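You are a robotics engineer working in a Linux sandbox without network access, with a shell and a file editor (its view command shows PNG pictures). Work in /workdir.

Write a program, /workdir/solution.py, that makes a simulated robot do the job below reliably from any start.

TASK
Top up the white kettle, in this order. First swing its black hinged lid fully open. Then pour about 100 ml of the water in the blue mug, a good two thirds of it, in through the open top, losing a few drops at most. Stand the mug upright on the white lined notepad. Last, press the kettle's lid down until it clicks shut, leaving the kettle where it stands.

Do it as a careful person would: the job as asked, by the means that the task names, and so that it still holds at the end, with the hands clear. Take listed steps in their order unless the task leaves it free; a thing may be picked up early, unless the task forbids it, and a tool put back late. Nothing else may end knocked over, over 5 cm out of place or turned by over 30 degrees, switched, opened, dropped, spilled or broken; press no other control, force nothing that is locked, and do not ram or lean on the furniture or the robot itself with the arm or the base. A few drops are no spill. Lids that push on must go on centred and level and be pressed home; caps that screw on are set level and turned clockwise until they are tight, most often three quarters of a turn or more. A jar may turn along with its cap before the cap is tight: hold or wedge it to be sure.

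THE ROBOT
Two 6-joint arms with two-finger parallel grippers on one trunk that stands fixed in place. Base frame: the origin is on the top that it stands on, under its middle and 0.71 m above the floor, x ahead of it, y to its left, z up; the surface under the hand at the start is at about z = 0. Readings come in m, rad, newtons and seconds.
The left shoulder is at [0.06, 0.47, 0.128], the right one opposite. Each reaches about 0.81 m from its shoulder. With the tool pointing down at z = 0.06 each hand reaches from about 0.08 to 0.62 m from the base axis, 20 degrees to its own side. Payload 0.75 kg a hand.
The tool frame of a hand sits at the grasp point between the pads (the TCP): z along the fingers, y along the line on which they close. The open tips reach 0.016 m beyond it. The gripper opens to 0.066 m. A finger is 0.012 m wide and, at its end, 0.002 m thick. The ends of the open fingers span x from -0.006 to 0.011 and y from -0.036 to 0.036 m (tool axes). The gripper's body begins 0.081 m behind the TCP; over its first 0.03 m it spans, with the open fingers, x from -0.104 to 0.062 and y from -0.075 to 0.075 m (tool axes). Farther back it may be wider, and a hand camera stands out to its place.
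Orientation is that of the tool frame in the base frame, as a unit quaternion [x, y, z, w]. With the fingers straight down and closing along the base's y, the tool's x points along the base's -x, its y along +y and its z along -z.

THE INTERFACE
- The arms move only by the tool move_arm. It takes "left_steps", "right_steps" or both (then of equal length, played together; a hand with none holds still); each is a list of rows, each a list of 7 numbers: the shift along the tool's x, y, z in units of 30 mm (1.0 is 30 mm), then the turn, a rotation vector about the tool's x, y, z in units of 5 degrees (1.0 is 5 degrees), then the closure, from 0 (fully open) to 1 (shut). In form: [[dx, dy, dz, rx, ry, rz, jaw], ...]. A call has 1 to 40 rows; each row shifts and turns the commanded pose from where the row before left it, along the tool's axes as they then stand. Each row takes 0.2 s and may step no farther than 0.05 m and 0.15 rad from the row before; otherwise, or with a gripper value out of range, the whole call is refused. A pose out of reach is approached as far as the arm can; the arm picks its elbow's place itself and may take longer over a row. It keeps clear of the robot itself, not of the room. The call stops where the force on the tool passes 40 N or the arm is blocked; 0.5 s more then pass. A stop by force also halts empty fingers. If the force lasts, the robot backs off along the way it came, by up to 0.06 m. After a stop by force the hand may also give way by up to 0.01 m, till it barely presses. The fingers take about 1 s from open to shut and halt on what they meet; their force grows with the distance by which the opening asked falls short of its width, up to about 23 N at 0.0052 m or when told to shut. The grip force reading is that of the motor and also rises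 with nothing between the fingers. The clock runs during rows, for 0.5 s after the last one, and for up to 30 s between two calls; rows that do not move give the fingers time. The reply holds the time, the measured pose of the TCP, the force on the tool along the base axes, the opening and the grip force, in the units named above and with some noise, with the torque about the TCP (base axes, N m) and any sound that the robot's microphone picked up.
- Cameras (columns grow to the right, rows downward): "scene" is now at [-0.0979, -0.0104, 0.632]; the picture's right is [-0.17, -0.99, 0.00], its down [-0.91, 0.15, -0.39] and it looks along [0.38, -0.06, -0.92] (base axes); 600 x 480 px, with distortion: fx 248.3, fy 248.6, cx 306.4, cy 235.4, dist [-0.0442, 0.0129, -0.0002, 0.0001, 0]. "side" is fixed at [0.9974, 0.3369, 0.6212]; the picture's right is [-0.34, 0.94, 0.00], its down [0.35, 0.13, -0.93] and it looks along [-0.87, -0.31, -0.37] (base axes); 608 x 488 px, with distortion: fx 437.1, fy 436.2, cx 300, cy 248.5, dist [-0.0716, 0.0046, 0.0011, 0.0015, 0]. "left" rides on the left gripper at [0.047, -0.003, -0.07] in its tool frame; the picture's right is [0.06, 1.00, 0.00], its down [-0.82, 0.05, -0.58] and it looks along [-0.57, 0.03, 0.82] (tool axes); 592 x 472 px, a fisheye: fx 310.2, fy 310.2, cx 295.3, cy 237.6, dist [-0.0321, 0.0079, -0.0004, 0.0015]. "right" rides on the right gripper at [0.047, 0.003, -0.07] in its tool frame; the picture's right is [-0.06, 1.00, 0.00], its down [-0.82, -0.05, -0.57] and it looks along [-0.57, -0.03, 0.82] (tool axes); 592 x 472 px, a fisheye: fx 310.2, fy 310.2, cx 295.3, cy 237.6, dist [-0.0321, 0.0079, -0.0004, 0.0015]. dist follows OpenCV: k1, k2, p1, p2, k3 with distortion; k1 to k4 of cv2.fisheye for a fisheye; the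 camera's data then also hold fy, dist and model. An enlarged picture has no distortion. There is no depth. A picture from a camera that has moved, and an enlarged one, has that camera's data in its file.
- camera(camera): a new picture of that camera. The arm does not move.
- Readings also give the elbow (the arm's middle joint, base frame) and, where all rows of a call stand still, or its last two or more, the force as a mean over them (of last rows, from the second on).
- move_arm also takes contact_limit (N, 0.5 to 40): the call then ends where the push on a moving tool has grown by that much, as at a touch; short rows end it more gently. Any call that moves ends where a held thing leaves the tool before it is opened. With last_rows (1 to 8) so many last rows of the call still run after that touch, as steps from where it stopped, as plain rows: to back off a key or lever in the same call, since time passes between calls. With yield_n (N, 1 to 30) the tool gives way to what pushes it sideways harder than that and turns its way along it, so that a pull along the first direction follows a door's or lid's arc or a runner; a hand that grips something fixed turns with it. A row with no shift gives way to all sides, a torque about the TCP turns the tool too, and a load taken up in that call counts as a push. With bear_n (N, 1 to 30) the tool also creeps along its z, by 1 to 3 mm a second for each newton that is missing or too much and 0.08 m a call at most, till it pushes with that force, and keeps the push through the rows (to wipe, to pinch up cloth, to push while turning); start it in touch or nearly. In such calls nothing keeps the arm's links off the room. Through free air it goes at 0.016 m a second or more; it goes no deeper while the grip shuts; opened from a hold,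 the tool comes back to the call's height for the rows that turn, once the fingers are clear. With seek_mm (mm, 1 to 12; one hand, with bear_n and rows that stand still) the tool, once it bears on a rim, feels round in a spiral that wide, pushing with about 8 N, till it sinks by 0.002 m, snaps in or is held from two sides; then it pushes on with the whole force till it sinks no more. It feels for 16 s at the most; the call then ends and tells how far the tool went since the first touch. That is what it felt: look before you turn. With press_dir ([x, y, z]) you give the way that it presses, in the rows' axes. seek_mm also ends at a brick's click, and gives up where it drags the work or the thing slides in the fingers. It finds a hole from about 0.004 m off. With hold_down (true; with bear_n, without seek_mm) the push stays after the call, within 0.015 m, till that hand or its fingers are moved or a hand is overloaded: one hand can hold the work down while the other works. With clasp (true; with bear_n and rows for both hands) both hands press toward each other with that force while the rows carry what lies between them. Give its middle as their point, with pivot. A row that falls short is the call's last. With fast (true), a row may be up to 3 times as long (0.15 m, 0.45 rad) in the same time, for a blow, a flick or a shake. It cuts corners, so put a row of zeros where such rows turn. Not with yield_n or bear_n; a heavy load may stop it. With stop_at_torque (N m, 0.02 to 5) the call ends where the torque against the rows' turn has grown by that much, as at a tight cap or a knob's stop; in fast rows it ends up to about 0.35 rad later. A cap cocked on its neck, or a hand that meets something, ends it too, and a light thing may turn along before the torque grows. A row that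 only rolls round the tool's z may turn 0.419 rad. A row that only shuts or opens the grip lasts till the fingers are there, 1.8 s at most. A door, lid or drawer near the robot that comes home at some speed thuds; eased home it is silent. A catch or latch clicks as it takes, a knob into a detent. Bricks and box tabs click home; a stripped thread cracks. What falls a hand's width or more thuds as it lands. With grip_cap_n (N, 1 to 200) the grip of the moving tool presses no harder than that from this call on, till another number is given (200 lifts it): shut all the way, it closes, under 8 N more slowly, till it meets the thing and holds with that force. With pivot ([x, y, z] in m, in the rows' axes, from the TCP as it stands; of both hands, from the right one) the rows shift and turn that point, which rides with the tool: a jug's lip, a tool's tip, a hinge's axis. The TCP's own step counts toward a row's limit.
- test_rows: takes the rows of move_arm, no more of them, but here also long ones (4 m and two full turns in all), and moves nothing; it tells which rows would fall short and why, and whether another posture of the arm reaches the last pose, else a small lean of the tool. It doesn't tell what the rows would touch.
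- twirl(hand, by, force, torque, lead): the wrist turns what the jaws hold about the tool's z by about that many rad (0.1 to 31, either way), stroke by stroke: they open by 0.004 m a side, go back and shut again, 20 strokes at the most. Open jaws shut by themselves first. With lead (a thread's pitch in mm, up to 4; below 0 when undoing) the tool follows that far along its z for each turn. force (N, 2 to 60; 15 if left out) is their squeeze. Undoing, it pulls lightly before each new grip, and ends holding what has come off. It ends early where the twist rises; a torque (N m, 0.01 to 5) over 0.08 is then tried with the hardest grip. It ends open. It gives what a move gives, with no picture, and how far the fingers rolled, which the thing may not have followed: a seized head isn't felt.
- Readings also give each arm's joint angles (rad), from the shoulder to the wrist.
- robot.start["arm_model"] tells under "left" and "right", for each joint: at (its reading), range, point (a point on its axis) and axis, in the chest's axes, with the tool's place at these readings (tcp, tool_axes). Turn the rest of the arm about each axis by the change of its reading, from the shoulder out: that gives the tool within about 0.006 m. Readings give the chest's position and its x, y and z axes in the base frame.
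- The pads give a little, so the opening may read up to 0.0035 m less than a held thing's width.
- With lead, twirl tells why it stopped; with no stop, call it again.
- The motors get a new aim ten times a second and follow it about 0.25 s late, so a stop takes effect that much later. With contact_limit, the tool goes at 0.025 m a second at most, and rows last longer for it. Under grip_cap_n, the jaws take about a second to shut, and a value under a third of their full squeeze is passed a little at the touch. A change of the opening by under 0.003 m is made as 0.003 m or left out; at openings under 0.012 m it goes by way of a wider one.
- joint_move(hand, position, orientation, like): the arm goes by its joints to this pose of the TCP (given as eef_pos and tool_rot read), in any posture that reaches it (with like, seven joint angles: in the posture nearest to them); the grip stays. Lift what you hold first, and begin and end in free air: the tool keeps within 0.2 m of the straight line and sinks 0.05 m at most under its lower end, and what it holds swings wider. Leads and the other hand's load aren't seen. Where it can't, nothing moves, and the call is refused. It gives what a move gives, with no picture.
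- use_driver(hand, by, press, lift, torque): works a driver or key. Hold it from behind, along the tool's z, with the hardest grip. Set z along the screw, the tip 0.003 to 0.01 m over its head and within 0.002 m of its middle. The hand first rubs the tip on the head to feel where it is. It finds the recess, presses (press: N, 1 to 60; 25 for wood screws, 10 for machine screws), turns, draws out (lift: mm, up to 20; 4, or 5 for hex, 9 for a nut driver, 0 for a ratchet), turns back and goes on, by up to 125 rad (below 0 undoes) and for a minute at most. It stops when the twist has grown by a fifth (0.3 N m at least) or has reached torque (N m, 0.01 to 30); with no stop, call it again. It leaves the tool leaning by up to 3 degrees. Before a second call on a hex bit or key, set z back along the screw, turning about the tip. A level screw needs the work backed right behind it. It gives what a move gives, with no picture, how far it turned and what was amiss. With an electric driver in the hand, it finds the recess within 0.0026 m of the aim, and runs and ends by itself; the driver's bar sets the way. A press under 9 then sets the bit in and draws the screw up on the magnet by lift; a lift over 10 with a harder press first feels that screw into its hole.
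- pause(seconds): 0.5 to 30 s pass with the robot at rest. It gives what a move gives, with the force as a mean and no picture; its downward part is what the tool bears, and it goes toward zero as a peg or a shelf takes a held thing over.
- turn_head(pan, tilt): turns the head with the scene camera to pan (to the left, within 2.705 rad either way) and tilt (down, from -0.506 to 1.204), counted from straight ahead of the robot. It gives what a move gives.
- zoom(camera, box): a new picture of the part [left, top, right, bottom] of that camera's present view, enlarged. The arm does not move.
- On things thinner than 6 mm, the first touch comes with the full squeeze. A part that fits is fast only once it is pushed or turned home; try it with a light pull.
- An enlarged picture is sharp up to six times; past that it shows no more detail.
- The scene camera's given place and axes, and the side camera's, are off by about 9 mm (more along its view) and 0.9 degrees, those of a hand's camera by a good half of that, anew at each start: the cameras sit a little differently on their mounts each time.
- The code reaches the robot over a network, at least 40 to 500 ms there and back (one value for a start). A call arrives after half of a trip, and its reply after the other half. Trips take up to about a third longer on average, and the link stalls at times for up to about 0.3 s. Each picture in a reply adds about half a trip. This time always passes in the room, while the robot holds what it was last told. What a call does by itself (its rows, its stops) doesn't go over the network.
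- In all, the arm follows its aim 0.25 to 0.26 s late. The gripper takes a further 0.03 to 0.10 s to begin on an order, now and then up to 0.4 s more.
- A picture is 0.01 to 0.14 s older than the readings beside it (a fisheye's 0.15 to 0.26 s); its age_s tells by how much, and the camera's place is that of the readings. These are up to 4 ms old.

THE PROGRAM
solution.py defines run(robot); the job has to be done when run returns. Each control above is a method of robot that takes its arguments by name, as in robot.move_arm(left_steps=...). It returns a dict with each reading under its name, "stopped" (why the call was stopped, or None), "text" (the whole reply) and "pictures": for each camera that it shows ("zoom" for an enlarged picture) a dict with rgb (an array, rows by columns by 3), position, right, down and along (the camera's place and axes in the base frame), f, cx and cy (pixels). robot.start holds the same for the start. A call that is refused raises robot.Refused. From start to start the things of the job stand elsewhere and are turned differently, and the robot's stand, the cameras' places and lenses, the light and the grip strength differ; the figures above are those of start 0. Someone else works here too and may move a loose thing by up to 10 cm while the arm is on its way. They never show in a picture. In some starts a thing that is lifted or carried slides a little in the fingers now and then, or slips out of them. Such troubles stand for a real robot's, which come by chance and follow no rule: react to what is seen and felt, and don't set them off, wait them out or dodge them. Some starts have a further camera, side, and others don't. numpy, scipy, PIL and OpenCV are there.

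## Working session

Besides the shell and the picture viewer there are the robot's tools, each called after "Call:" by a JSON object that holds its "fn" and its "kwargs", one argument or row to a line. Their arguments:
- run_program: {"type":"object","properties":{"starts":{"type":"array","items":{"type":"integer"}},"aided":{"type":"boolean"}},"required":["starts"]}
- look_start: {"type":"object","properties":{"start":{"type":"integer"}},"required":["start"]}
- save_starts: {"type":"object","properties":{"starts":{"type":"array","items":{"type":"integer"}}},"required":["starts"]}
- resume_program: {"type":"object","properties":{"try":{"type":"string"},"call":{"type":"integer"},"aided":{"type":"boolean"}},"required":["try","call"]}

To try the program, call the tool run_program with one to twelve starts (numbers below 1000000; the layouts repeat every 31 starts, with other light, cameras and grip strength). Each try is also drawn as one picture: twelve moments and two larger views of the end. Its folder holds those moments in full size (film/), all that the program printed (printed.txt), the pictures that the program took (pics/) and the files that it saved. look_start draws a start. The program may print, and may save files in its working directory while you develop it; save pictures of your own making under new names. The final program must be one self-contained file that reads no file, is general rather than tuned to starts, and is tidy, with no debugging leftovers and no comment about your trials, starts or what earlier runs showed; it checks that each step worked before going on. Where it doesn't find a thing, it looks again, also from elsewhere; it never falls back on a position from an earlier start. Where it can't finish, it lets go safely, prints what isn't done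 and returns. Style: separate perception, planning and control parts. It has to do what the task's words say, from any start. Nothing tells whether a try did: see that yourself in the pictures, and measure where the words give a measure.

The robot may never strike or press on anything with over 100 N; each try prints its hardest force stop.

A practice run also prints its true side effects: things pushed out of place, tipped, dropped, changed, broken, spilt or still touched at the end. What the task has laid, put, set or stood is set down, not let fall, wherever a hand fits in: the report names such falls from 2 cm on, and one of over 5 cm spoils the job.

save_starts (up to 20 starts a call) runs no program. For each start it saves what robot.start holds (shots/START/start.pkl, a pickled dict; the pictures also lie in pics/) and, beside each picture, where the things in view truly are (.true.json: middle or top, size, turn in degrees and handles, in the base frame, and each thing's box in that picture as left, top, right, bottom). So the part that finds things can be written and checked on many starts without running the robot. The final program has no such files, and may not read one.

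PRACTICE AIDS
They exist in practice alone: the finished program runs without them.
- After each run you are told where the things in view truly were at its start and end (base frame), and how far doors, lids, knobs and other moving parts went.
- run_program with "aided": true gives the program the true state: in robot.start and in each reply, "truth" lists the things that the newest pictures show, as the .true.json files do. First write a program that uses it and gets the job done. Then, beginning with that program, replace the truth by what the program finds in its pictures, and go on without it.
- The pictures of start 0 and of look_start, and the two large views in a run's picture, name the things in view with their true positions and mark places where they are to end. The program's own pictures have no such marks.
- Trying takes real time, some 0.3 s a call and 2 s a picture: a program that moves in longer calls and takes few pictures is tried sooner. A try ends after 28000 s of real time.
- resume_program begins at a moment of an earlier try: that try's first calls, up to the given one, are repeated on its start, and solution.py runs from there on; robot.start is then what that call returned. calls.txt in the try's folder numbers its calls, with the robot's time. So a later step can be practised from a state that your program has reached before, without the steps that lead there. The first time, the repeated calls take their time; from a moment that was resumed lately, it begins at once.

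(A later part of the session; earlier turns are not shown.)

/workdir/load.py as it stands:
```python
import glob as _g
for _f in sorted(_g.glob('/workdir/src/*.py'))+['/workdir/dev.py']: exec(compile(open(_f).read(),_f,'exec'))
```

```bash
cd /workdir && ls && cat build.sh && wc -l src/* && grep -n "lean\|GRIPS\|PLUMB" -r src/*.py | head -100
```

```text
__pycache__
build.sh
dev.py
ed.py
exp
final_025.py
load.py
mont.py
old
pics
px.sh
rs.py
runs
shots
showlog.py
showmv.py
solution.py
src
src_bak_020
src_bak_024
src_bak_025
start0
summ.py
tile.py
view
#!/bin/bash
cd /workdir; cat src/*.py "$@" > solution.py; python -m py_compile solution.py && wc -l solution.py
    5 src/0_head.py
  112 src/a_geometry.py
   47 src/b_kinematics.py
  104 src/b_solids.py
  236 src/c_camera.py
  148 src/c_outlines.py
  204 src/d_survey.py
   96 src/d_water.py
  129 src/e_room.py
  174 src/f_plans.py
  165 src/g_control.py
  544 src/h_job.py
 1964 total
src/b_kinematics.py:28:    upper, lean = np.linalg.norm(UPPER_ARM), np.arctan2(UPPER_ARM[0], UPPER_ARM[2])
src/b_kinematics.py:33:    return np.stack([bearing(wrist), rise - lean, elbow + lean,
src/c_camera.py:106:        lean = np.minimum(radius / np.linalg.norm(sight, axis=1, keepdims=True), 0.99)
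src/c_camera.py:107:        point = centre + radius * (normal * np.sqrt(1 - lean**2) + unit(sight) * lean)
src/f_plans.py:5:PLUMB = spin(Y, np.pi)  # turns a frame's z downward
src/f_plans.py:63:    """A way to hold the lid's knob: a bearing round it, and the tool's lean with the lid shut and open."""
src/f_plans.py:65:    def __init__(self, turn, shut_lean, open_lean):
src/f_plans.py:66:        self.turn, self.shut_lean, self.open_lean = turn, shut_lean, open_lean
src/f_plans.py:69:        lean = self.shut_lean + (self.open_lean - self.shut_lean) * angle / LID_OPEN
src/f_plans.py:70:        return kettle @ lid_at(angle) @ pose(KNOB) @ spin(Z, self.turn) @ spin(Y, lean) @ PLUMB @ pose(-KNOB_CONTACT)
src/f_plans.py:75:    leans = np.arange(-90, 91, 10) * DEG
src/f_plans.py:76:    choices = combinations(all_round(24), leans, leans)
src/f_plans.py:88:def rim_grip(side, flip, lean):
src/f_plans.py:89:    """The tool's pose, in the mug's frame, that pinches its wall from above at this bearing, leaning along it."""
src/f_plans.py:91:    return middle @ spin(Z, flip * np.pi / 2) @ PLUMB @ spin(Y, lean) @ pose([-0.005, 0, PINCH / 2 - 0.016])
src/f_plans.py:94:# All grips are clear of the handle. A leaning one reaches farther, and still lets the camera see into the mug.
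src/f_plans.py:95:GRIPS = rim_grip(*combinations(np.arange(50, 311, 20) * DEG, [1, -1], [0, 15 * DEG]))
src/f_plans.py:111:    score = path_merit(shoulder, tools, room, finger_balls(AJAR), room.but(floor=None)) - 2.5 * tilt_of(grips @ PLUMB)
src/h_job.py:257:            score = standing_merit(arm.shoulder, survey.place("mug"), GRIPS, self.room(arm.hand)) + rate()
src/h_job.py:258:            score -= 0.03 * np.abs(joints_for(arm.shoulder, survey.place("mug") @ GRIPS)[:, 5])
src/h_job.py:261:            return GRIPS[np.argmax(score)]
src/h_job.py:361:        score = (standing_merit(taker.shoulder, stands[:, None], GRIPS, room) + rate()).max(1, initial=-np.inf)
src/h_job.py:374:            return (standing_merit(self.arms[hand].shoulder, survey.place("mug"), GRIPS, room) + rates[hand]).max()
src/h_job.py:441:            scores, pours = zip(*[self.pour_plan(arm, grip) for grip in GRIPS])
src/h_job.py:444:            self.study_kettle(arm, pours[best].mug(survey.place("kettle"), tilts) @ GRIPS[best])
src/h_job.py:449:            arm = self.fetch_mug(lambda arm: np.array([self.pour_plan(arm, grip)[0] for grip in GRIPS]), study)
src/h_job.py:487:            return (standing_merit(arm.shoulder, stands, GRIPS[:, None], room) + central).max(1, initial=-np.inf)
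```

```bash
cd /workdir && cat src/f_plans.py src/h_job.py
```

```text
# =====================================================================================
# Planning: where to look from, how to swing the lid, and how to hold, tip and stand the mug
# =====================================================================================

PLUMB = spin(Y, np.pi)  # turns a frame's z downward
AJAR = 0.04  # the fingers' gap on the way to a grip
KNOB_CONTACT = np.array([0.0045, 0, 0.009])  # where the pads meet the knob, in the tool's frame
STAND_OFF = 0.07
HIGH_LIFT = CLUTTER_TOP + 0.035
PINCH = 0.042  # how far the fingers reach down the mug's wall: deep, but clear of the water
LOOK_AXIS = unit(np.array([0, -0.3, 1]))  # a hand camera's line of sight that passes over its fingers


def backed_off(tool, way=STAND_OFF):
    return tool @ pose(-np.asarray(way)[..., None] * Z)


def merit(value, least, ample):
    """1 for an ample margin, falling to 0 at the least one; under that, minus infinity."""
    return np.where(value >= least, np.sqrt(np.clip((value - least) / (ample - least), 0, 1)), -np.inf)


def combinations(*choices):
    return np.array([grid.ravel() for grid in np.meshgrid(*choices, indexing="ij")])


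def spots_round(centre, radius, step=0.015):
    line = np.arange(-(radius // step), radius // step + 1) * step
    offsets = combinations(line, line, [0]).T
    return centre + offsets[radius_of(offsets) <= radius]


def path_merit(shoulder, tools, room, fingers, finger_room=None):
    """Rates paths of tool poses (the last stacking axis) for the joints' freedom and the arm's clearance."""
    joints = joints_along(shoulder, tools)
    score = merit(freedom(joints).min(-1), 0.02, 0.3)
    able = np.isfinite(score)
    score[able] += merit(room.clearance(arm_balls(shoulder, joints[able], fingers[:0])).min(-1), 0.012, 0.03)
    score[able] += 0.3 * merit((finger_room or room).clearance(carry_balls(tools[able], fingers)).min(-1), 0.002, 0.012)
    return score


def vantage(shoulder, mount, target, posture, room, shun=()):
    """Joints near a posture from which the hand's camera has a good view of a point, or None.

    shun lists earlier vantages: a wrist bent otherwise tells more about the joints' offsets."""
    joints = posture + DICE.normal(size=(60000, 6)) * [0.25, 0.35, 0.45, 0.6, 0.6, 1.3]
    joints = joints[freedom(joints) > 0.1]
    cameras = tool_at(shoulder, joints) @ mount
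    local = carry(inverse(cameras), target)
    away = np.linalg.norm(local, axis=1)
    good = (away > 0.19) & (away < 0.3) & (unit(local) @ LOOK_AXIS > 0.96) & (cameras[:, 2, 3] - target[2] > 0.6 * away)
    joints = joints[good][room.clearance(arm_balls(shoulder, joints[good], finger_balls(OPEN))) > 0.05]
    if not len(joints):
        return None
    cost = np.linalg.norm((joints - posture) * [1, 1, 1, 0.7, 0.7, 0.3], axis=1)
    for other in shun:
        cost -= 1.5 * np.minimum(np.linalg.norm((joints - other)[:, 3:] * [1, 1, 0.5], axis=1), 1.0)
    return joints[np.argmin(cost)]


class Swing:
    """A way to hold the lid's knob: a bearing round it, and the tool's lean with the lid shut and open."""

    def __init__(self, turn, shut_lean, open_lean):
        self.turn, self.shut_lean, self.open_lean = turn, shut_lean, open_lean

    def tool(self, kettle, angle):
        lean = self.shut_lean + (self.open_lean - self.shut_lean) * angle / LID_OPEN
        return kettle @ lid_at(angle) @ pose(KNOB) @ spin(Z, self.turn) @ spin(Y, lean) @ PLUMB @ pose(-KNOB_CONTACT)


def plan_swing(shoulder, room):
    """The score of one arm's best swing of the lid, and that swing."""
    leans = np.arange(-90, 91, 10) * DEG
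    choices = combinations(all_round(24), leans, leans)
    turn, shut, opened = choices = choices[:, np.abs(choices[1] - choices[2]) < 51 * DEG]
    angles = np.array([0, 0, 0.25, 0.5, 0.75, 1, 1]) * LID_OPEN
    stand_offs = np.array([1, 0, 0, 0, 0, 0, 1]) * STAND_OFF
    tools = backed_off(Swing(*choices[..., None]).tool(room.kettle, angles), stand_offs)
    score = path_merit(shoulder, tools, room.but(lid=angles), finger_balls(AJAR))
    steepest = np.maximum(np.abs(opened), np.abs(shut))
    score -= 0.3 * np.abs(opened - shut) + 0.4 * steepest**2 + 0.2 * np.abs(np.sin(turn))
    best = np.argmax(score)
    return score[best], Swing(*choices[:, best])


def rim_grip(side, flip, lean):
    """The tool's pose, in the mug's frame, that pinches its wall from above at this bearing, leaning along it."""
    middle = spin(Z, side) @ pose([0.0365, 0, MUG_HEIGHT - PINCH / 2])
    return middle @ spin(Z, flip * np.pi / 2) @ PLUMB @ spin(Y, lean) @ pose([-0.005, 0, PINCH / 2 - 0.016])


# All grips are clear of the handle. A leaning one reaches farther, and still lets the camera see into the mug.
GRIPS = rim_grip(*combinations(np.arange(50, 311, 20) * DEG, [1, -1], [0, 15 * DEG]))


def holds_well(grip, taken):
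    """Whether the fingers still reach well down the mug's wall, and about at the angle at which they took it."""
    return MUG_HEIGHT - carry(grip, 0.016 * Z)[2] > PINCH / 2 and tilt_of(inverse(taken) @ grip) < 15 * DEG


def held_balls(grip):
    return np.r_[finger_balls(0.004), carry_balls(inverse(grip), WHOLE_MUG_BALLS)]


def standing_merit(shoulder, mugs, grips, room):
    """Rates grips for taking or leaving a mug that stands at a pose; both may be stacks. Plumb grips come first."""
    tools = pose(np.array([0, LIFT, HIGH_LIFT])[:, None] * Z) @ (mugs @ grips)[..., None, :, :]
    room = room.but(mug=None)
    score = path_merit(shoulder, tools, room, finger_balls(AJAR), room.but(floor=None)) - 2.5 * tilt_of(grips @ PLUMB)
    return score + merit(room.but(floor=None).clearance(carry_balls(mugs, WHOLE_MUG_BALLS)), -1, 0.03)


def elbow_room(mugs, table):
    """How far standing mugs are from the clutter on the table."""
    return (table.margin(carry(mugs, WHOLE_MUG_BALLS[:, :3])) - WHOLE_MUG_BALLS[:, 3]).min(-1)


def hover(stand, table):
    """The mug's pose in the air over a stand: low, unless there is clutter close by."""
    return pose((LIFT if elbow_room(stand, table) > 0.008 else HIGH_LIFT) * Z) @ stand


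def free_stands(spots, room, margin):
    """The mug's poses on these spots, turned every way, that leave a margin round it."""
    mugs = pose(spots[:, None], all_round(18)[:, None] * Z).reshape(-1, 4, 4)
    return mugs[room.but(mug=None, floor=None).clearance(carry_balls(mugs, WHOLE_MUG_BALLS)) > margin]


class Pour:
    """A way to tip the mug: over which bearing of its rim, and toward which bearing of the kettle.

    The lip stays short of the mouth's middle, and aside from the standing lid."""

    def __init__(self, lip, way, short, aside):
        self.lip, self.way, self.short, self.aside = lip, way, np.asarray(short), np.asarray(aside)

    def mug(self, kettle, tilt):
        """The mug's pose at a tilt, with its wall just clear of the kettle's rim."""
        over_rim = 0.018 / np.sin(tilt) + (0.058 - self.short) / np.tan(tilt)
        height = KETTLE_HEIGHT + np.minimum(over_rim, MUG_HEIGHT * np.cos(tilt) + 0.018)
        lip = height[..., None] * Z - self.short[..., None] * heading(self.way) - self.aside[..., None] * X
        upright = pose([-MUG_RADIUS, 0, -MUG_HEIGHT]) @ spin(Z, -self.lip)
        return kettle @ pose(lip) @ spin(Z, self.way) @ spin(Y, tilt) @ upright


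def plan_pour(shoulder, grip, room, first_tilt):
    """The score of the best pour with this grip, and that pour. The lip lies well away from the fingers."""
    ways = np.r_[np.arange(70, 111, 10), np.arange(250, 291, 10)] * DEG
    askew, way, short, aside = combinations(np.arange(-90, 91, 15) * DEG, ways, [0.012, 0, -0.01], [0.012, 0.02])
    choices = np.array([bearing(grip[:3, 3]) + np.pi + askew, way, short, aside])
    mugs = Pour(*choices[..., None]).mug(room.kettle, np.linspace(first_tilt, 78 * DEG, 4))
    room = room.but(mug=None)
    score = path_merit(shoulder, mugs @ grip, room, finger_balls(0.004))
    able = np.isfinite(score)
    score[able] += merit(room.clearance(carry_balls(mugs[able], MUG_BALLS)).min(-1), 0.008, 0.018)
    score[able] += 0.5 * merit(room.clearance(carry_balls(mugs[able], MUG_HANDLE_BALLS)).min(-1), 0.012, 0.03)
    landing = (0.008 - short[:, None]) * heading(way) - aside[:, None] * X
    score += 0.5 * np.cos(askew) - 30 * radius_of(landing)
    best = np.argmax(score)
    return score[best], Pour(*choices[:, best])


def plan_entry(shoulder, tool, room, tool_balls):
    """Joints a little off a tight pose, with more room round them, from which it is reached in a line."""
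    shifts = combinations(*[np.linspace(-0.045, 0.045, 7)] * 2, [0, 0.015, 0.03]).T
    joints = joints_along(shoulder, pose(np.linspace(0, 1, 5)[:, None] * shifts[:, None]) @ tool)
    clear = room.clearance(arm_balls(shoulder, joints, tool_balls))
    sound = (clear.min(1) > clear[:, 0] - 0.002) & (freedom(joints).min(1) >= np.minimum(freedom(joints[:, 0]), 0.08))
    score = np.minimum(clear[:, -1], 0.04) - 0.15 * np.linalg.norm(shifts, axis=1)
    return joints[np.argmax(np.where(sound, score, -1)), -1]


# =====================================================================================
# The job
# =====================================================================================

WANTED = 100.0  # ml
EMPTY = 0.0015  # fingers that shut closer than this hold nothing
POURING, DECISIVE = (0.02, 2.4 * DEG), (0.03, 7 * DEG)
CLINGING_TILT = 66 * DEG  # at less than this, a thin flow runs down the mug's outer wall
LAGGING_TILT = 4 * DEG  # the flow dies down a little before the water is level with the lip
WORK_AREA = spots_round(np.array([0.25, -0.08, 0]), 0.52)
HEAD_AIMS = [(-0.3, 1.12), (-0.8, 1.2), (0.3, 1.0)]


class Job:
    def __init__(self, robot):
        self.mishaps = (Hitch, robot.Refused, np.linalg.LinAlgError)
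        self.survey = Survey(robot.start)
        self.eyes = Eyes(robot, self.survey)
        self.arms = {hand: Arm(robot, self.survey, hand) for hand in HANDS}
        self.table = Table()
        self.missed = {"kettle", "mug", "pad"}  # the things that have to be sought
        self.vantages = {hand: [] for hand in HANDS}
        self.ways_out = {}  # for each hand that is close to something, the pose to back out to
        self.awkward = []  # stands that the mug was to be taken to, in vain
        self.water_at_first = self.water = None
        self.grip_taken = self.tipped_to = None
        for hand in HANDS:
            self.survey.observe_fingers(self.survey.view(hand, robot.start["pictures"][hand]))

    # ----- keeping track of things -----

    def room(self, hand, other_at_rest=False):
        survey, other = self.survey, self.arms[HANDS[hand == "left"]]
        known = {name: survey.place(name) for name in survey.anchors}
        rods = rods_of(other.shoulder, REST if other_at_rest else other.joints)
        room = Room(known.get("kettle"), survey.lid, known.get("mug"), rods)
        return room.but(mug=None, table=self.table) if survey.holder == hand else room

    def map_table(self):
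        survey, view = self.survey, self.eyes.look("scene")
        survey.mask(view, "table")
        self.table.learn(view, None if survey.holder else survey.place("mug"), survey.place("pad"))

    def seek(self, view, name):
        """Seeks a thing in a picture: near where it was, and then anywhere."""
        survey, areas = self.survey, [WORK_AREA]
        if name in survey.anchors:
            areas.insert(0, spots_round(survey.place(name)[:3, 3], 0.14))
        lids = [survey.lid, LID_OPEN * (survey.lid < 0.5)] if name == "kettle" else [survey.lid]
        return any(survey.find(view, name, spots, lids) for spots in areas)

    def locate(self, name):
        """Finds a thing anew with the scene camera, or else from other head poses and with the hands."""
        if any(self.seek(self.eyes.aim_head(*aim), name) for aim in HEAD_AIMS):
            self.survey.observe(self.eyes.close_up(name), name)
            return
        self.eyes.aim_head(*HEAD_AIMS[0])
        for arm in self.arms.values():
            target, room = np.array([0.25, 0, 0.2]) + 0.3 * arm.shoulder * Y, self.room(arm.hand).but(floor=0.31)
            overlook = vantage(arm.shoulder, self.survey.mount(arm.hand), target, REST, room)
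            if overlook is not None and not arm.holds_mug:
                self.use(arm).travel(overlook, self.room(arm.hand))
                if self.seek(self.eyes.look(arm.hand), name):
                    return
        raise Lost(f"the {name} is not to be seen")

    def note_loss(self):
        """Tells whether the fingers that held the mug have shut on nothing. A low hand must then rise from it."""
        survey, arm = self.survey, self.arms.get(self.survey.holder)
        if arm is None or survey.gap[arm.hand] > EMPTY:
            return False
        survey.leave_mug(0.0)
        self.missed.add("mug")
        if arm.tool[2, 3] < KETTLE_HEIGHT:
            self.ways_out[arm.hand] = [pose(STAND_OFF * Z) @ arm.tool]
        return True

    def take_stock(self):
        """Gets the hands out of the way and makes sure of where everything is."""
        survey = self.survey
        self.note_loss()
        for arm in self.arms.values():
            self.back_out(arm)
        for name in ("kettle", "mug", "pad"):
            if name not in survey.anchors:
                self.locate(name)
            elif name != "mug" or not survey.holder:
                view = self.eyes.close_up(name)
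                doubted = name in self.missed or survey.in_sight(view, name)
                if not survey.observe(view, name) and doubted and not self.seek(self.eyes.look("scene"), name):
                    self.clear_away()
                    self.locate(name)
            self.missed.discard(name)
        self.map_table()

    def confirm(self, name, *cameras):
        """Makes sure that a thing, unless it is hidden, is where it is supposed to be. Returns the last picture."""
        survey, in_sight = self.survey, False
        for camera in cameras:
            view = self.eyes.close_up(name) if camera == "scene" else self.eyes.look(camera)
            if survey.observe(view, name) or survey.observe_loosely(view, name):
                return view
            in_sight |= survey.in_sight(view, name)
        if in_sight:
            self.missed.add(name)
            raise Hitch(f"the {name} is not where it was")
        return view

    def view_from(self, arm, name, posture):
        """Takes a hand's camera to a new vantage of a thing. Tells whether there was one."""
        room, target = self.room(arm.hand), carry(self.survey.place(name), MIDDLE[name])
        joints = vantage(arm.shoulder, self.survey.mount(arm.hand), target, posture, room, self.vantages[arm.hand][-3:])
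        if joints is not None:
            arm.gap = OPEN
            arm.travel(joints, room)
            self.vantages[arm.hand].append(joints)
        return joints is not None

    def study_kettle(self, arm, tools):
        """Looks at the kettle from near these poses of the tool, which also shows up the arm's errors there."""
< truncated lines 295-393 >
...   survey = self.survey
        if survey.lid > 0 or not survey.clicked:
            arm, swing = self.take_knob()
            kettle, survey.clicked = survey.place("kettle"), False
            self.swing_lid(arm, swing, 2 * DEG)
            survey.lid = 0.0
            for depth in np.linspace(0.001, 0.016, 7):
                if not survey.clicked:
                    arm.follow(pose(-depth * Z) @ swing.tool(kettle, 0.0), CREEPING, touching=True)
            self.leave_knob(arm)
        if survey.lid > 0 or not survey.clicked:
            raise Hitch("the lid has not clicked shut")

    # ----- the mug -----

    def check_grip(self, arm):
        """Sees how the mug sits in the fingers now, and returns the picture."""
        if self.note_loss():
            raise Hitch("the mug has left the fingers")
        view = self.eyes.look(arm.hand)
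        for extent in (1, 2, 4, 5):
            self.survey.allow_slip(extent)
            if self.survey.observe(view, "mug"):
                return view
        raise Hitch("the mug is not to be made out in the fingers")

    def check_hold(self, arm):
        """Sets the mug down, to be taken afresh, if it has slid far in the fingers."""
        self.check_grip(arm)
        if not holds_well(self.survey.grip(), self.grip_taken):
            self.free_hands()
            raise Hitch("the mug has slid too far in the fingers")

    def take_mug(self, arm, rate):
        """Takes hold of the mug by the grip that is best to take and that rate() likes best for what follows."""
        survey = self.survey

        def best_grip():
            score = standing_merit(arm.shoulder, survey.place("mug"), GRIPS, self.room(arm.hand)) + rate()
            score -= 0.03 * np.abs(joints_for(arm.shoulder, survey.place("mug") @ GRIPS)[:, 5])
            if not np.isfinite(score.max()):
                raise Hitch(f"the {arm.hand} hand has no good grip on the mug")
            return GRIPS[np.argmax(score)]

        self.map_table()
        if self.view_from(arm, "mug", joints_for(arm.shoulder, survey.place("mug") @ backed_off(best_grip(), 0.15))):
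            if not survey.find(self.eyes.look(arm.hand), "mug", spots_round(survey.place("mug")[:3, 3], 0.035)):
                self.confirm("mug", "scene")
        self.grip_taken = best_grip()
        self.close_in(arm, "mug", lambda mug: mug @ self.grip_taken)
        if not EMPTY < arm.set_fingers(0) < 0.012:
            raise Hitch("the fingers missed the mug's wall")
        stand = survey.place("mug")
        survey.take_mug(arm.hand)
        self.check_grip(arm)
        self.ways_out[arm.hand] = [hover(stand, self.table) @ survey.grip()]

    def carry_mug(self, arm, joints):
        """Takes the held mug to a posture. The route is planned before any lift, to keep its time in the air short."""
        lift = self.ways_out.get(arm.hand)
        route = arm.route(joints_for(arm.shoulder, lift[-1]) if lift else arm.joints, joints, self.room(arm.hand))
        if lift:
            self.back_out(arm)
            self.check_hold(arm)
        arm.move(route, CARRYING)

    def bring_over(self, arm, stand):
        self.awkward.append(stand)
        self.carry_mug(arm, joints_for(arm.shoulder, hover(stand, self.table) @ self.survey.grip()))
        self.awkward.pop()

    def stand_merit(self, arm, mugs):
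        """Rates poses for setting down the held mug."""
        grip = self.survey.grip()
        turn = np.abs(joints_for(arm.shoulder, mugs @ grip)[:, 5] - arm.joints[5])
        roomy = np.minimum(elbow_room(mugs, self.table), 0.02)
        score = standing_merit(arm.shoulder, mugs, grip, self.room(arm.hand)) - 0.05 * turn + 30 * roomy
        for stand in self.awkward:
            apart, turned = distance(stand, mugs)
            score -= (apart < 0.05) & (turned < 50 * DEG)
        return score

    def set_down(self, arm, stand, check=None):
        """Stands the held mug at stand(), which check() may correct on the way, and lets go."""
        survey = self.survey
        self.bring_over(arm, stand())
        self.check_grip(arm)
        if check:
            check()
        goal = stand() @ survey.grip()
        self.ways_out[arm.hand] = [hover(stand(), self.table) @ survey.grip()]
        arm.slide(pose(0.02 * Z) @ goal, SLOW)
        arm.slide(pose(0.008 * Z) @ goal, CREEPING)
        for height in np.arange(0.003, -0.02, -0.003):
            arm.follow(pose(height * Z) @ goal, CREEPING, touching=True)
            if arm.tool[2, 3] - goal[2, 3] - height > 0.0035:
                break
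        else:
            raise Hitch("the mug has found nothing to stand on")
        self.check_grip(arm)
        if tilt_of(survey.place("mug")) > 5 * DEG:
            arm.slide(standing(survey.place("mug"), stand()[2, 3]) @ survey.grip(), CREEPING, touching=True)
        survey.leave_mug(stand()[2, 3])
        self.ways_out[arm.hand] = [backed_off(arm.tool)]
        self.back_out(arm)
        self.confirm("mug", arm.hand, "scene")

    def bare_stands(self, *arms):
        """Poses for the mug on roomy spots of bare table that these arms reach, rather near it than far."""
        room = self.room("left", other_at_rest=True).but(mug=None, floor=None)
        spots = spots_round(np.array([0.25, 0, 0]), 0.35, 0.025)
        reach = np.max([radius_of(spots - arm.shoulder) for arm in arms], 0)
        spots = spots[(reach < 0.58) & (self.table.margin(spots) > 0.045)]
        score = np.minimum(room.gaps(spots + 0.06 * Z), 0.11) + 0.5 * np.minimum(self.table.margin(spots), 0.09)
        score -= 0.1 * radius_of(spots - self.survey.place("mug")[:3, 3])
        stands = free_stands(spots[np.argsort(-score)[:20]], room, 0.02)
        return stands[elbow_room(stands, self.table) > -0.005]

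    def haven(self, arm):
        """Where the held mug is best set down: on the pad once it has been poured from, or else on bare table."""
        table = self.bare_stands(arm), 0.0
        for stands, liking in (table, self.pad_stands())[::1 if self.tipped_to is None else -1]:
            score = self.stand_merit(arm, stands) + liking
            if np.isfinite(score).any():
                return stands[np.argmax(score)]
        raise Hitch("there is no spot to stand the mug on")

    def free_hands(self):
        """Sets down a mug that is still held."""
        self.note_loss()
        arm = self.arms.get(self.survey.holder)
        if arm:
            self.back_out(arm)
            stand = self.haven(arm)
            self.set_down(arm, lambda: stand)

    def pass_mug(self, giver, taker, rate):
        """One arm stands the mug where the other has a grip on it that rate() likes."""
        if not giver.holds_mug:
            self.park(taker)
            self.take_mug(giver, lambda: 0.0)
        stands, room = self.bare_stands(giver, taker), self.room(taker.hand, other_at_rest=True)
        score = (standing_merit(taker.shoulder, stands[:, None], GRIPS, room) + rate()).max(1, initial=-np.inf)
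        score += self.stand_merit(giver, stands)
        if not np.isfinite(score).any():
            raise Hitch("there is no spot for the mug that both hands reach")
        self.set_down(giver, lambda: stands[np.argmax(score)])

    def fetch_mug(self, rate_for, prepare):
        """Gets the mug into the hand that can best use it, by rate_for(arm), and returns that arm."""
        survey = self.survey
        rates = {hand: rate_for(arm) for hand, arm in self.arms.items()}

        def without_passing(hand):
            room = self.room(hand, other_at_rest=True)
            return (standing_merit(self.arms[hand].shoulder, survey.place("mug"), GRIPS, room) + rates[hand]).max()

        direct = {hand: -np.inf if survey.holder else without_passing(hand) for hand in HANDS}
        hand = max(HANDS, key=lambda hand: max(direct[hand], rates[hand].max() + 1.5))
        if not np.isfinite(rates[hand].max()):
            raise Hitch("neither arm reaches there with the mug")
        arm = self.arms[hand]
        if not np.isfinite(direct[hand]):
            self.pass_mug(self.arms[survey.holder or HANDS[hand == "left"]], arm, lambda: rates[hand])
        prepare(self.use(arm))
        self.take_mug(arm, lambda: rate_for(arm))
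        return arm

    # ----- the pour -----

    def ready_tilt(self):
        """A tilt at which nothing flows yet."""
        return min(tilt_holding(self.water or 150) - 7 * DEG, 50 * DEG)

    def pour_plan(self, arm, grip):
        return plan_pour(arm.shoulder, grip, self.room(arm.hand, other_at_rest=True), self.ready_tilt())

    def gauge(self, arm):
        """Measures the water in the held mug, which is first brought down if it is high in the air."""
        survey = self.survey
        if survey.place("mug")[2, 3] > HIGH_LIFT + 0.02:
            self.bring_over(arm, self.haven(arm))
        for turn in (0, 20, -40):
            if turn:
                self.back_out(arm)
                mug = survey.place("mug")
                arm.slide(standing(mug, mug[2, 3]) @ spin(Z, turn * DEG) @ survey.grip(), SLOW)
            water = water_seen(self.check_grip(arm), survey.place("mug"))
            if water is not None:
                return water
        raise Hitch("the water in the mug is not to be seen")

    def tip(self, arm, pour, last_tilt):
        """Tips the mug over the kettle's mouth as far as last_tilt, and back."""
        survey, ready = self.survey, self.ready_tilt()

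        def tool(tilt):
            return pour.mug(survey.place("kettle"), tilt) @ survey.grip()

        self.carry_mug(arm, plan_entry(arm.shoulder, tool(ready), self.room(arm.hand), arm.tool_balls()))
        self.see_lid(self.confirm("kettle", "scene", arm.hand))
        if survey.lid < LID_OPEN:
            raise Hitch("the lid is no longer open")
        self.check_hold(arm)
        self.ways_out[arm.hand] = [arm.tool]
        arm.slide(tool(ready), CREEPING)
        arm.settle(tool(ready), within=0.003)
        self.ways_out[arm.hand].insert(0, arm.tool)
        self.tipped_to = last_tilt
        tilts = np.linspace(ready, last_tilt, 16)[1:]
        arm.follow(tool(tilts), [DECISIVE if tilt < CLINGING_TILT else POURING for tilt in tilts])
        arm.send(np.zeros((10, 6)))
        self.check_grip(arm)
        self.tipped_to = tilt_of(survey.place("mug"))
        arm.follow(tool(np.linspace(self.tipped_to, ready, 8)[1:]), SLOW)
        arm.send(np.zeros((4, 6)))
        self.back_out(arm)

    def pour_water(self):
        survey = self.survey

        def study(arm):
            scores, pours = zip(*[self.pour_plan(arm, grip) for grip in GRIPS])
            best = np.argmax(scores)
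            tilts = np.array([self.ready_tilt(), 70 * DEG])[len(self.vantages[arm.hand]) >= 2:]
            self.study_kettle(arm, pours[best].mug(survey.place("kettle"), tilts) @ GRIPS[best])

        self.open_lid()
        arm = self.arms.get(survey.holder)
        if arm is None or not np.isfinite(self.pour_plan(arm, survey.grip())[0]):
            arm = self.fetch_mug(lambda arm: np.array([self.pour_plan(arm, grip)[0] for grip in GRIPS]), study)
        for _ in range(4):
            self.water = self.gauge(arm)
            if self.tipped_to is None:
                self.water_at_first = self.water
            rest = max(self.water_at_first - WANTED, 15.0)
            if self.water < rest + 8:
                print(f"poured about {self.water_at_first - self.water:.0f} of {self.water_at_first:.0f} ml")
                return
            lag = LAGGING_TILT
            if self.tipped_to is not None:
                lag = np.clip(self.tipped_to - tilt_holding(self.water), 0, 8 * DEG)
            score, pour = self.pour_plan(arm, survey.grip())
            if not np.isfinite(score):
                raise Hitch("the kettle's mouth is out of reach with this grip")
            self.tip(arm, pour, tilt_holding(rest) + lag)
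        raise Hitch("too little water has left the mug")

    # ----- the pad -----

    def pad_stands(self):
        spots = carry(self.survey.place("pad"), combinations([-0.03, 0, 0.03], [-0.012, 0, 0.012], [PAD_SIZE[2]]).T)
        stands = free_stands(spots, self.room("right", other_at_rest=True).but(other=None), 0.015)
        return stands, -20 * radius_of(stands[:, :3, 3] - self.survey.place("pad")[:3, 3])

    def mug_on_pad(self):
        foot = carry(inverse(self.survey.place("pad")), self.survey.place("mug")[:3, 3])
        return not self.survey.holder and (np.abs(foot[:2]) < PAD_SIZE[:2] / 2 - 0.036).all()

    def stand_mug(self):
        survey = self.survey
        self.confirm("pad", "scene")
        if self.mug_on_pad():
            return

        def rate(arm):
            stands, central = self.pad_stands()
            room = self.room(arm.hand, other_at_rest=True)
            return (standing_merit(arm.shoulder, stands, GRIPS[:, None], room) + central).max(1, initial=-np.inf)

        arm = self.arms.get(survey.holder)
        if arm is None or not np.isfinite(self.stand_merit(arm, self.pad_stands()[0])).any():
            arm = self.fetch_mug(rate, lambda arm: None)
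        stands, central = self.pad_stands()
        on_pad = inverse(survey.place("pad")) @ stands[np.argmax(self.stand_merit(arm, stands) + central)]
        self.set_down(arm, lambda: survey.place("pad") @ on_pad, lambda: self.confirm("pad", "scene", arm.hand))
        self.confirm("pad", arm.hand, "scene")
        if not self.mug_on_pad():
            raise Hitch("the mug does not stand on the pad")

    # ----- the whole -----

    def clear_away(self):
        for arm in self.arms.values():
            self.park(arm)

    def finish(self):
        """Takes the hands away, and makes sure that the work still holds."""
        self.clear_away()
        self.take_stock()
        self.check_lid()
        self.stand_mug()
        self.shut_lid()
        self.clear_away()

    def let_go(self):
        self.free_hands()
        self.clear_away()


def attempt(job, step, tries=6):
    """Runs a step, taking stock anew after each hitch. Tells whether it got done."""
    hitches = []
    while len(hitches) < tries and sum(isinstance(hitch, Lost) for hitch in hitches) < 2:
        try:
            if hitches:
                job.take_stock()
            step()
            return True
        except job.mishaps as hitch:
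            print(f"{step.__name__}: {hitch}")
            hitches.append(hitch)
    return False


def run(robot):
    job = Job(robot)
    steps = [("find the things", job.take_stock), ("open the lid", job.open_lid),
             ("pour the water", job.pour_water), ("stand the mug on the pad", job.stand_mug),
             ("shut the lid", job.shut_lid), ("check the work", job.finish)]
    for number, (_, step) in enumerate(steps):
        if not attempt(job, step):
            attempt(job, job.let_go, tries=2)
            print("Not done: " + ", ".join(name for name, _ in steps[number:]))
            return
    print("Done.")
```

```bash
cd /workdir && diff -r src_bak_025 src; cat exp/offline.py; cat exp/t_cover.py
```

```text
diff -r src_bak_025/e_room.py src/e_room.py
7a8
> DICE = np.random.default_rng(0)
51,53c52,53
<     rng = np.random.default_rng(count)
<     tools = tool_at(shoulder, start + rng.uniform(-0.2, 1.2, (count, 1)).clip(0, 1) * (goal - start))
<     steps = rng.uniform(0.1, 1, (count, 1)) * rng.normal(size=(count, 6)) * [0.2, 0.2, 0.12, 0.3, 0.3, 0.5]
---
>     tools = tool_at(shoulder, start + DICE.uniform(-0.2, 1.2, (count, 1)).clip(0, 1) * (goal - start))
>     steps = DICE.uniform(0.1, 1, (count, 1)) * DICE.normal(size=(count, 6)) * [0.2, 0.2, 0.12, 0.3, 0.3, 0.5]
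102,104c102,118
<     def route_along(nodes, legs, steps, margin):
<         costs = [cost(nodes[batch], steps, margin) for batch in np.array_split(legs, 1 + len(legs) * steps // 2000)]
<         return cheapest_route(legs, np.concatenate(costs), len(nodes))
---
>     def route_among(nodes, margin):
>         """Legs between near nodes are checked coarsely at first, and finely once a route would use them."""
>         ranks = cdist(nodes * JOINT_WEIGHTS, nodes * JOINT_WEIGHTS).argsort(1).argsort(1)
>         near = ranks <= np.where(np.arange(len(nodes)) < 2, len(nodes) // 2, 8)[:, None]
>         legs = np.argwhere(np.triu(near | near.T, 1))
>         costs = np.concatenate([cost(nodes[batch], 6, margin) for batch in np.array_split(legs, 1 + len(legs) // 300)])
>         for _ in range(40):
>             route = cheapest_route(legs, costs, len(nodes))
>             if not len(route):
>                 break
>             cuts = route[np.transpose(np.triu_indices(len(route), 1))]
>             shorter = cheapest_route(cuts, cost(nodes[cuts], 30, margin - 0.003), len(nodes))
>             if len(shorter):
>                 return nodes[shorter]
>             used = np.isin(legs, route).all(1)
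>             costs[used] = cost(nodes[legs[used]], 30, margin)
>         return None
110,117c124,126
<         nodes = np.r_[ends, nodes[passable(nodes, margin + 0.005)]]
<         ranks = cdist(nodes * JOINT_WEIGHTS, nodes * JOINT_WEIGHTS).argsort(1).argsort(1)
<         near = ranks <= np.where(np.arange(len(nodes)) < 2, count // 5, 8)[:, None]
<         route = route_along(nodes, np.argwhere(np.triu(near | near.T, 1)), 6, margin)
<         if len(route):
<             route = route_along(nodes, route[np.transpose(np.triu_indices(len(route), 1))], 30, margin - 0.003)
<         if len(route):
<             return nodes[route]
---
>         route = route_among(np.r_[ends, nodes[passable(nodes, margin + 0.005)]], margin)
>         if route is not None:
>             return route
diff -r src_bak_025/f_plans.py src/f_plans.py
47,48c47
<     rng = np.random.default_rng(len(shun))
<     joints = posture + rng.normal(size=(60000, 6)) * [0.25, 0.35, 0.45, 0.6, 0.6, 1.3]
---
>     joints = posture + DICE.normal(size=(60000, 6)) * [0.25, 0.35, 0.45, 0.6, 0.6, 1.3]
89,92c88,91
< def rim_grip(side, flip):
<     """The tool's pose, in the mug's frame, that pinches its wall from above at this bearing."""
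<     tips = spin(Z, side) @ pose([0.0365, 0, MUG_HEIGHT - PINCH])
<     return tips @ spin(Z, flip * np.pi / 2) @ PLUMB @ pose([-0.005, 0, -0.016])
---
> def rim_grip(side, flip, lean):
>     """The tool's pose, in the mug's frame, that pinches its wall from above at this bearing, leaning along it."""
>     middle = spin(Z, side) @ pose([0.0365, 0, MUG_HEIGHT - PINCH / 2])
>     return middle @ spin(Z, flip * np.pi / 2) @ PLUMB @ spin(Y, lean) @ pose([-0.005, 0, PINCH / 2 - 0.016])
95c94,95
< GRIPS = rim_grip(*combinations(np.arange(50, 311, 20) * DEG, [1, -1]))  # all clear of the handle
---
> # All grips are clear of the handle. A leaning one reaches farther, and still lets the camera see into the mug.
> GRIPS = rim_grip(*combinations(np.arange(50, 311, 20) * DEG, [1, -1], [0, 15 * DEG]))
98,100c98,100
< def holds_well(grip):
<     """Whether the fingers still reach well down the mug's wall, and about along it."""
<     return MUG_HEIGHT - carry(grip, 0.016 * Z)[2] > PINCH / 2 and tilt_of(grip) > 165 * DEG
---
> def holds_well(grip, taken):
>     """Whether the fingers still reach well down the mug's wall, and about at the angle at which they took it."""
>     return MUG_HEIGHT - carry(grip, 0.016 * Z)[2] > PINCH / 2 and tilt_of(inverse(taken) @ grip) < 15 * DEG
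108c108
<     """Rates grips for taking or leaving a mug that stands at a pose; both may be stacks."""
---
>     """Rates grips for taking or leaving a mug that stands at a pose; both may be stacks. Plumb grips come first."""
111c111
<     score = path_merit(shoulder, tools, room, finger_balls(AJAR), room.but(floor=None))
---
>     score = path_merit(shoulder, tools, room, finger_balls(AJAR), room.but(floor=None)) - 2.5 * tilt_of(grips @ PLUMB)
diff -r src_bak_025/g_control.py src/g_control.py
130,133c130,133
<     """Evenly spaced poses along a dense path, none farther from the last than a row of this pace."""
<     steps = difference(poses[:-1], poses[1:])
<     lengths = np.maximum(np.linalg.norm(steps[:, :3], axis=1) / pace[0], np.linalg.norm(steps[:, 3:], axis=1) / pace[1])
<     marks = np.r_[0, np.cumsum(lengths + 1e-9)]
---
>     """Poses a row apart along a dense path. Several paces hold for equal shares of its poses."""
>     steps, paces = difference(poses[:-1], poses[1:]), np.reshape(pace, (-1, 2))
>     paces = paces[np.arange(len(steps)) * len(paces) // len(steps)]
>     marks = np.r_[0, np.cumsum((np.linalg.norm(steps.reshape(-1, 2, 3), axis=2) / paces).max(1) + 1e-9)]
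diff -r src_bak_025/h_job.py src/h_job.py
7c7,8
< POURING = (0.02, 2.4 * DEG)
---
> POURING, DECISIVE = (0.02, 2.4 * DEG), (0.03, 7 * DEG)
> CLINGING_TILT = 66 * DEG  # at less than this, a thin flow runs down the mug's outer wall
22a24
>         self.awkward = []  # stands that the mug was to be taken to, in vain
24c26
<         self.tipped_to = None
---
>         self.grip_taken = self.tipped_to = None
246c248
<         if not holds_well(self.survey.grip()):
---
>         if not holds_well(self.survey.grip(), self.grip_taken):
265,266c267,268
<         grip = best_grip()
<         self.close_in(arm, "mug", lambda mug: mug @ grip)
---
>         self.grip_taken = best_grip()
>         self.close_in(arm, "mug", lambda mug: mug @ self.grip_taken)
283a286
>         self.awkward.append(stand)
284a288
>         self.awkward.pop()
291c295,299
<         return standing_merit(arm.shoulder, mugs, grip, self.room(arm.hand)) - 0.05 * turn + 30 * roomy
---
>         score = standing_merit(arm.shoulder, mugs, grip, self.room(arm.hand)) - 0.05 * turn + 30 * roomy
>         for stand in self.awkward:
>             apart, turned = distance(stand, mugs)
>             score -= (apart < 0.05) & (turned < 50 * DEG)
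>         return score
309a318,320
>         self.check_grip(arm)
>         if tilt_of(survey.place("mug")) > 5 * DEG:
>             arm.slide(standing(survey.place("mug"), stand()[2, 3]) @ survey.grip(), CREEPING, touching=True)
417c428,429
<         arm.follow(tool(np.linspace(ready, last_tilt, 12)[1:]), POURING)
---
>         tilts = np.linspace(ready, last_tilt, 16)[1:]
>         arm.follow(tool(tilts), [DECISIVE if tilt < CLINGING_TILT else POURING for tilt in tilts])
"""The job's planning against an ideal robot and perfect sight."""
exec(open('load.py').read())
import sys
class FakeSurvey(Survey):
    def __init__(s,K,M,P):
        s.slots,s.anchors={},{}; s.state,s.jitter,s.doubt=np.zeros(0),np.zeros(0),np.zeros((0,0))
        s.read={h:REST.copy() for h in HANDS}; s.gap={h:OPEN for h in HANDS}; s.holder,s.lid,s.clicked=None,0.0,False; s.mounts={}
        for h,y in zip(HANDS,(-1,1)):
            for k,n in (('joints',6),('stand',3),('mount',6)): s.forget((h,k),np.full(n,1e-3),np.full(n,1e-3))
            ax=np.stack([unit(np.array([-0.06*y,1,0])),unit(np.array([-0.82,-0.05*y,-0.575])),unit(np.array([-0.57,-0.03*y,0.82]))],1)
            s.mounts[h]=pose([0.047,0.003*y,-0.07],Rotation.from_matrix(ax).as_rotvec())
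        for n,p in (('kettle',K),('mug',M),('pad',P)): s.put(n,p,on_table(0.001,1))
    def observe(s,*a): return True
    def find(s,*a): return True
    def mask(s,*a): pass
class FakeArm(Arm):
    def move(s,way,pace,touching=False):
        J=between(np.r_[[s.joints],np.reshape(way,(-1,6))],20); T=tool_at(s.shoulder,J); JOB.rows+=len(paced(T,pace))+3
        if s.holds_mug:
            h=(paced(T,pace)@inverse(s.survey.grip()))[:,2,3]; JOB.high+=0.2*(h>0.06).sum(); JOB.low+=0.2*(h<=0.06).sum()
        JOB.free=min(JOB.free,freedom(J).min())
        if pace in (BRISK,CARRYING): JOB.vias=max(JOB.vias,len(np.reshape(way,(-1,6)))-1)
        if s.holds_mug and touching and (T[-1]@inverse(s.survey.grip()))[2,3]<0.0: return
        s.survey.read[s.hand]=J[-1]
        if touching and not s.holds_mug and s.survey.lid==0 and JOB.poured: s.survey.clicked=True
    def send(s,*a,**k): pass
    def set_fingers(s,gap,force=200):
        s.gap=gap; s.survey.gap[s.hand]=gap or (0.023 if force==12 else 0.005); return s.survey.gap[s.hand]
class FakeEyes:
    def look(s,*a): return None
    close_up=aim_head=look
class FakeJob(Job):
    def __init__(s,K,M,P):
        global JOB; JOB=s; s.rows=0; s.free=9; s.vias=0; s.poured=False; s.picks=0; s.note=''
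        s.survey=FakeSurvey(K,M,P); s.eyes=FakeEyes(); s.arms={h:FakeArm(None,s.survey,h) for h in HANDS}
        s.vantages={h:[] for h in HANDS}; s.ways_out={}; s.water_at_first=s.water=s.tipped_to=None; s.table=Table(); s.missed=set(); s.awkward=[]; s.high=0; s.low=0
    def map_table(s):
        t=s.table; P=t.POINTS; K=s.survey.place('kettle'); eye=np.array([-0.098,-0.01,0.632])
        b=~((P[...,1]>0.22)&(P[...,0]>0.2)|(P[...,1]<-0.44)|(radius_of(P-[0.45,-0.17,0])<0.05)|(radius_of(P-[0.38,-0.33,0])<0.02)|(from_robot(P+0.01*Z)<0.005)|(radius_of(P-SHOULDER['right'])<0.11))
        for z in np.linspace(0,0.2,6):
            l=carry(inverse(K),P+(eye-P)*z/eye[2]); b&=np.minimum(np.minimum(from_kettle_body(l),from_kettle_handle(l)),from_kettle_switch(l))>0.012
        b|=(np.abs(carry(inverse(s.survey.place('pad')),P)[...,:2])<PAD_SIZE[:2]/2+0.015).all(-1)
        if not s.survey.holder: b|=from_mug(carry(inverse(s.survey.place('mug')),P+0.04*Z))<0.022
        t.bare=b; t.margins=t.CELL*distance_transform_edt(np.pad(b,1))[1:-1,1:-1]
    def see_lid(s,*v): return True
    def check_grip(s,arm): return None
    def tip(s,arm,pour,t):
        s.note+=f' pour{arm.hand[0]}{s.pour_plan(arm,s.survey.grip())[0]:.1f}'; Job.tip(s,arm,pour,t); s.poured=True
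    def take_mug(s,*a): s.picks+=1; Job.take_mug(s,*a)
    def swing_lid(s,arm,sw,a): s.note+=f' lid{arm.hand[0]}({sw.turn/DEG:.0f},{sw.shut_lean/DEG:.0f},{sw.open_lean/DEG:.0f})'; Job.swing_lid(s,arm,sw,a)
water_seen=lambda *a: 36 if JOB.poured else 136
def layout(s):
    T=shot_truth(s); return [kettle_truth(T),standing(mug_truth(T['mug'])),pad_truth(T['scribble pad'])]
def trial(L,tag):
    j=FakeJob(*L); t=time.process_time(); res='ok'
    for st in (j.open_lid,j.pour_water,j.stand_mug,j.shut_lid,j.clear_away):
        try:
            import io,contextlib
            with contextlib.redirect_stdout(io.StringIO()): st()
        except Hitch as h: res=f'FAIL {st.__name__}: {h}'; break
    print(tag,res,f'picks {j.picks} t{j.rows*0.2:.0f} high {j.high:.0f} low {j.low:.0f} free {j.free:.2f} vias {j.vias} cpu {time.process_time()-t:.0f}',j.note,flush=True); return j
if __name__=='__main__' and len(sys.argv)>1:
    part=int(sys.argv[1])
    for s in [s for s in STARTS if s<31][part::2]: trial(layout(s),s)
import sys; ARGS=sys.argv[1:]; sys.argv=sys.argv[:1]
exec(open('exp/offline.py').read())
if ARGS[0]=='list':
    for s in [s for s in STARTS if s<31]:
        L=layout(s); j=FakeJob(*L); j.survey.lid=LID_OPEN; j.water=137
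        sc={h:np.array([j.pour_plan(a,g)[0] for g in GRIPS]) for h,a in j.arms.items()}
        print(s,*[f"{n} {T[0,3]:.3f} {T[1,3]:.3f} {bearing(T[:3,0])/DEG:5.0f} |" for n,T in zip('KMP',L)],*[f"{h[0]} {v.max():.1f}/{np.isfinite(v).sum()}" for h,v in sc.items()],flush=True)
if ARGS[0]=='map':
    L=layout(0)
    for seed in range(*map(int,ARGS[1:])):
        rng=np.random.default_rng(seed); x,y,yaw=rng.uniform([0.18,-0.12,-np.pi],[0.46,0.14,np.pi])
        j=FakeJob(pose([x,y,0],yaw*Z),pose([0.03,-0.25,0]),L[2]); j.water=137
        sw=max(plan_swing(a.shoulder,j.room(h,other_at_rest=True))[0] for h,a in j.arms.items()); j.survey.lid=LID_OPEN
        sc={h:np.array([j.pour_plan(a,g)[0] for g in GRIPS]) for h,a in j.arms.items()}
        print(seed,f'{x:.3f} {y:.3f} {yaw/DEG:.0f} {sw:.2f}',*[f"{v.max():.1f} {np.isfinite(v).sum()}" for h,v in sc.items()],flush=True)
if ARGS[0]=='lean':
    for s in [s for s in STARTS if s<31][int(ARGS[1])::2]:
        L=layout(s); j=FakeJob(*L); j.survey.lid=LID_OPEN; j.water=137
        sc={h:np.array([j.pour_plan(a,g)[0] for g in GRIPS]) for h,a in j.arms.items()}
        st={h:standing_merit(a.shoulder,L[1],GRIPS,j.room(h,other_at_rest=True)) for h,a in j.arms.items()}
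        print(s,*[f"{h[0]} pour {v[0::2].max():.1f} {v[1::2].max():.1f} direct {(v+st[h])[0::2].max():.1f} {(v+st[h])[1::2].max():.1f} |" for h,v in sc.items()],flush=True)
if ARGS[0]=='far':
    D=np.r_[np.loadtxt('exp/routes/m0.txt'),np.loadtxt('exp/routes/m1.txt')]; B=D[np.isinf(np.maximum(D[:,5],D[:,7]))]; L=layout(0)
    for _,x,y,yaw,*_ in B[int(ARGS[1])::2]:
        j=FakeJob(pose([x,y,0],yaw*DEG*Z),pose([0.03,-0.25,0]),L[2]); j.water=137; j.survey.lid=LID_OPEN
        print(x,y,yaw,*[f"{max(j.pour_plan(a,g)[0] for g in GRIPS[1::2]):.1f}" for a in j.arms.values()],flush=True)
```

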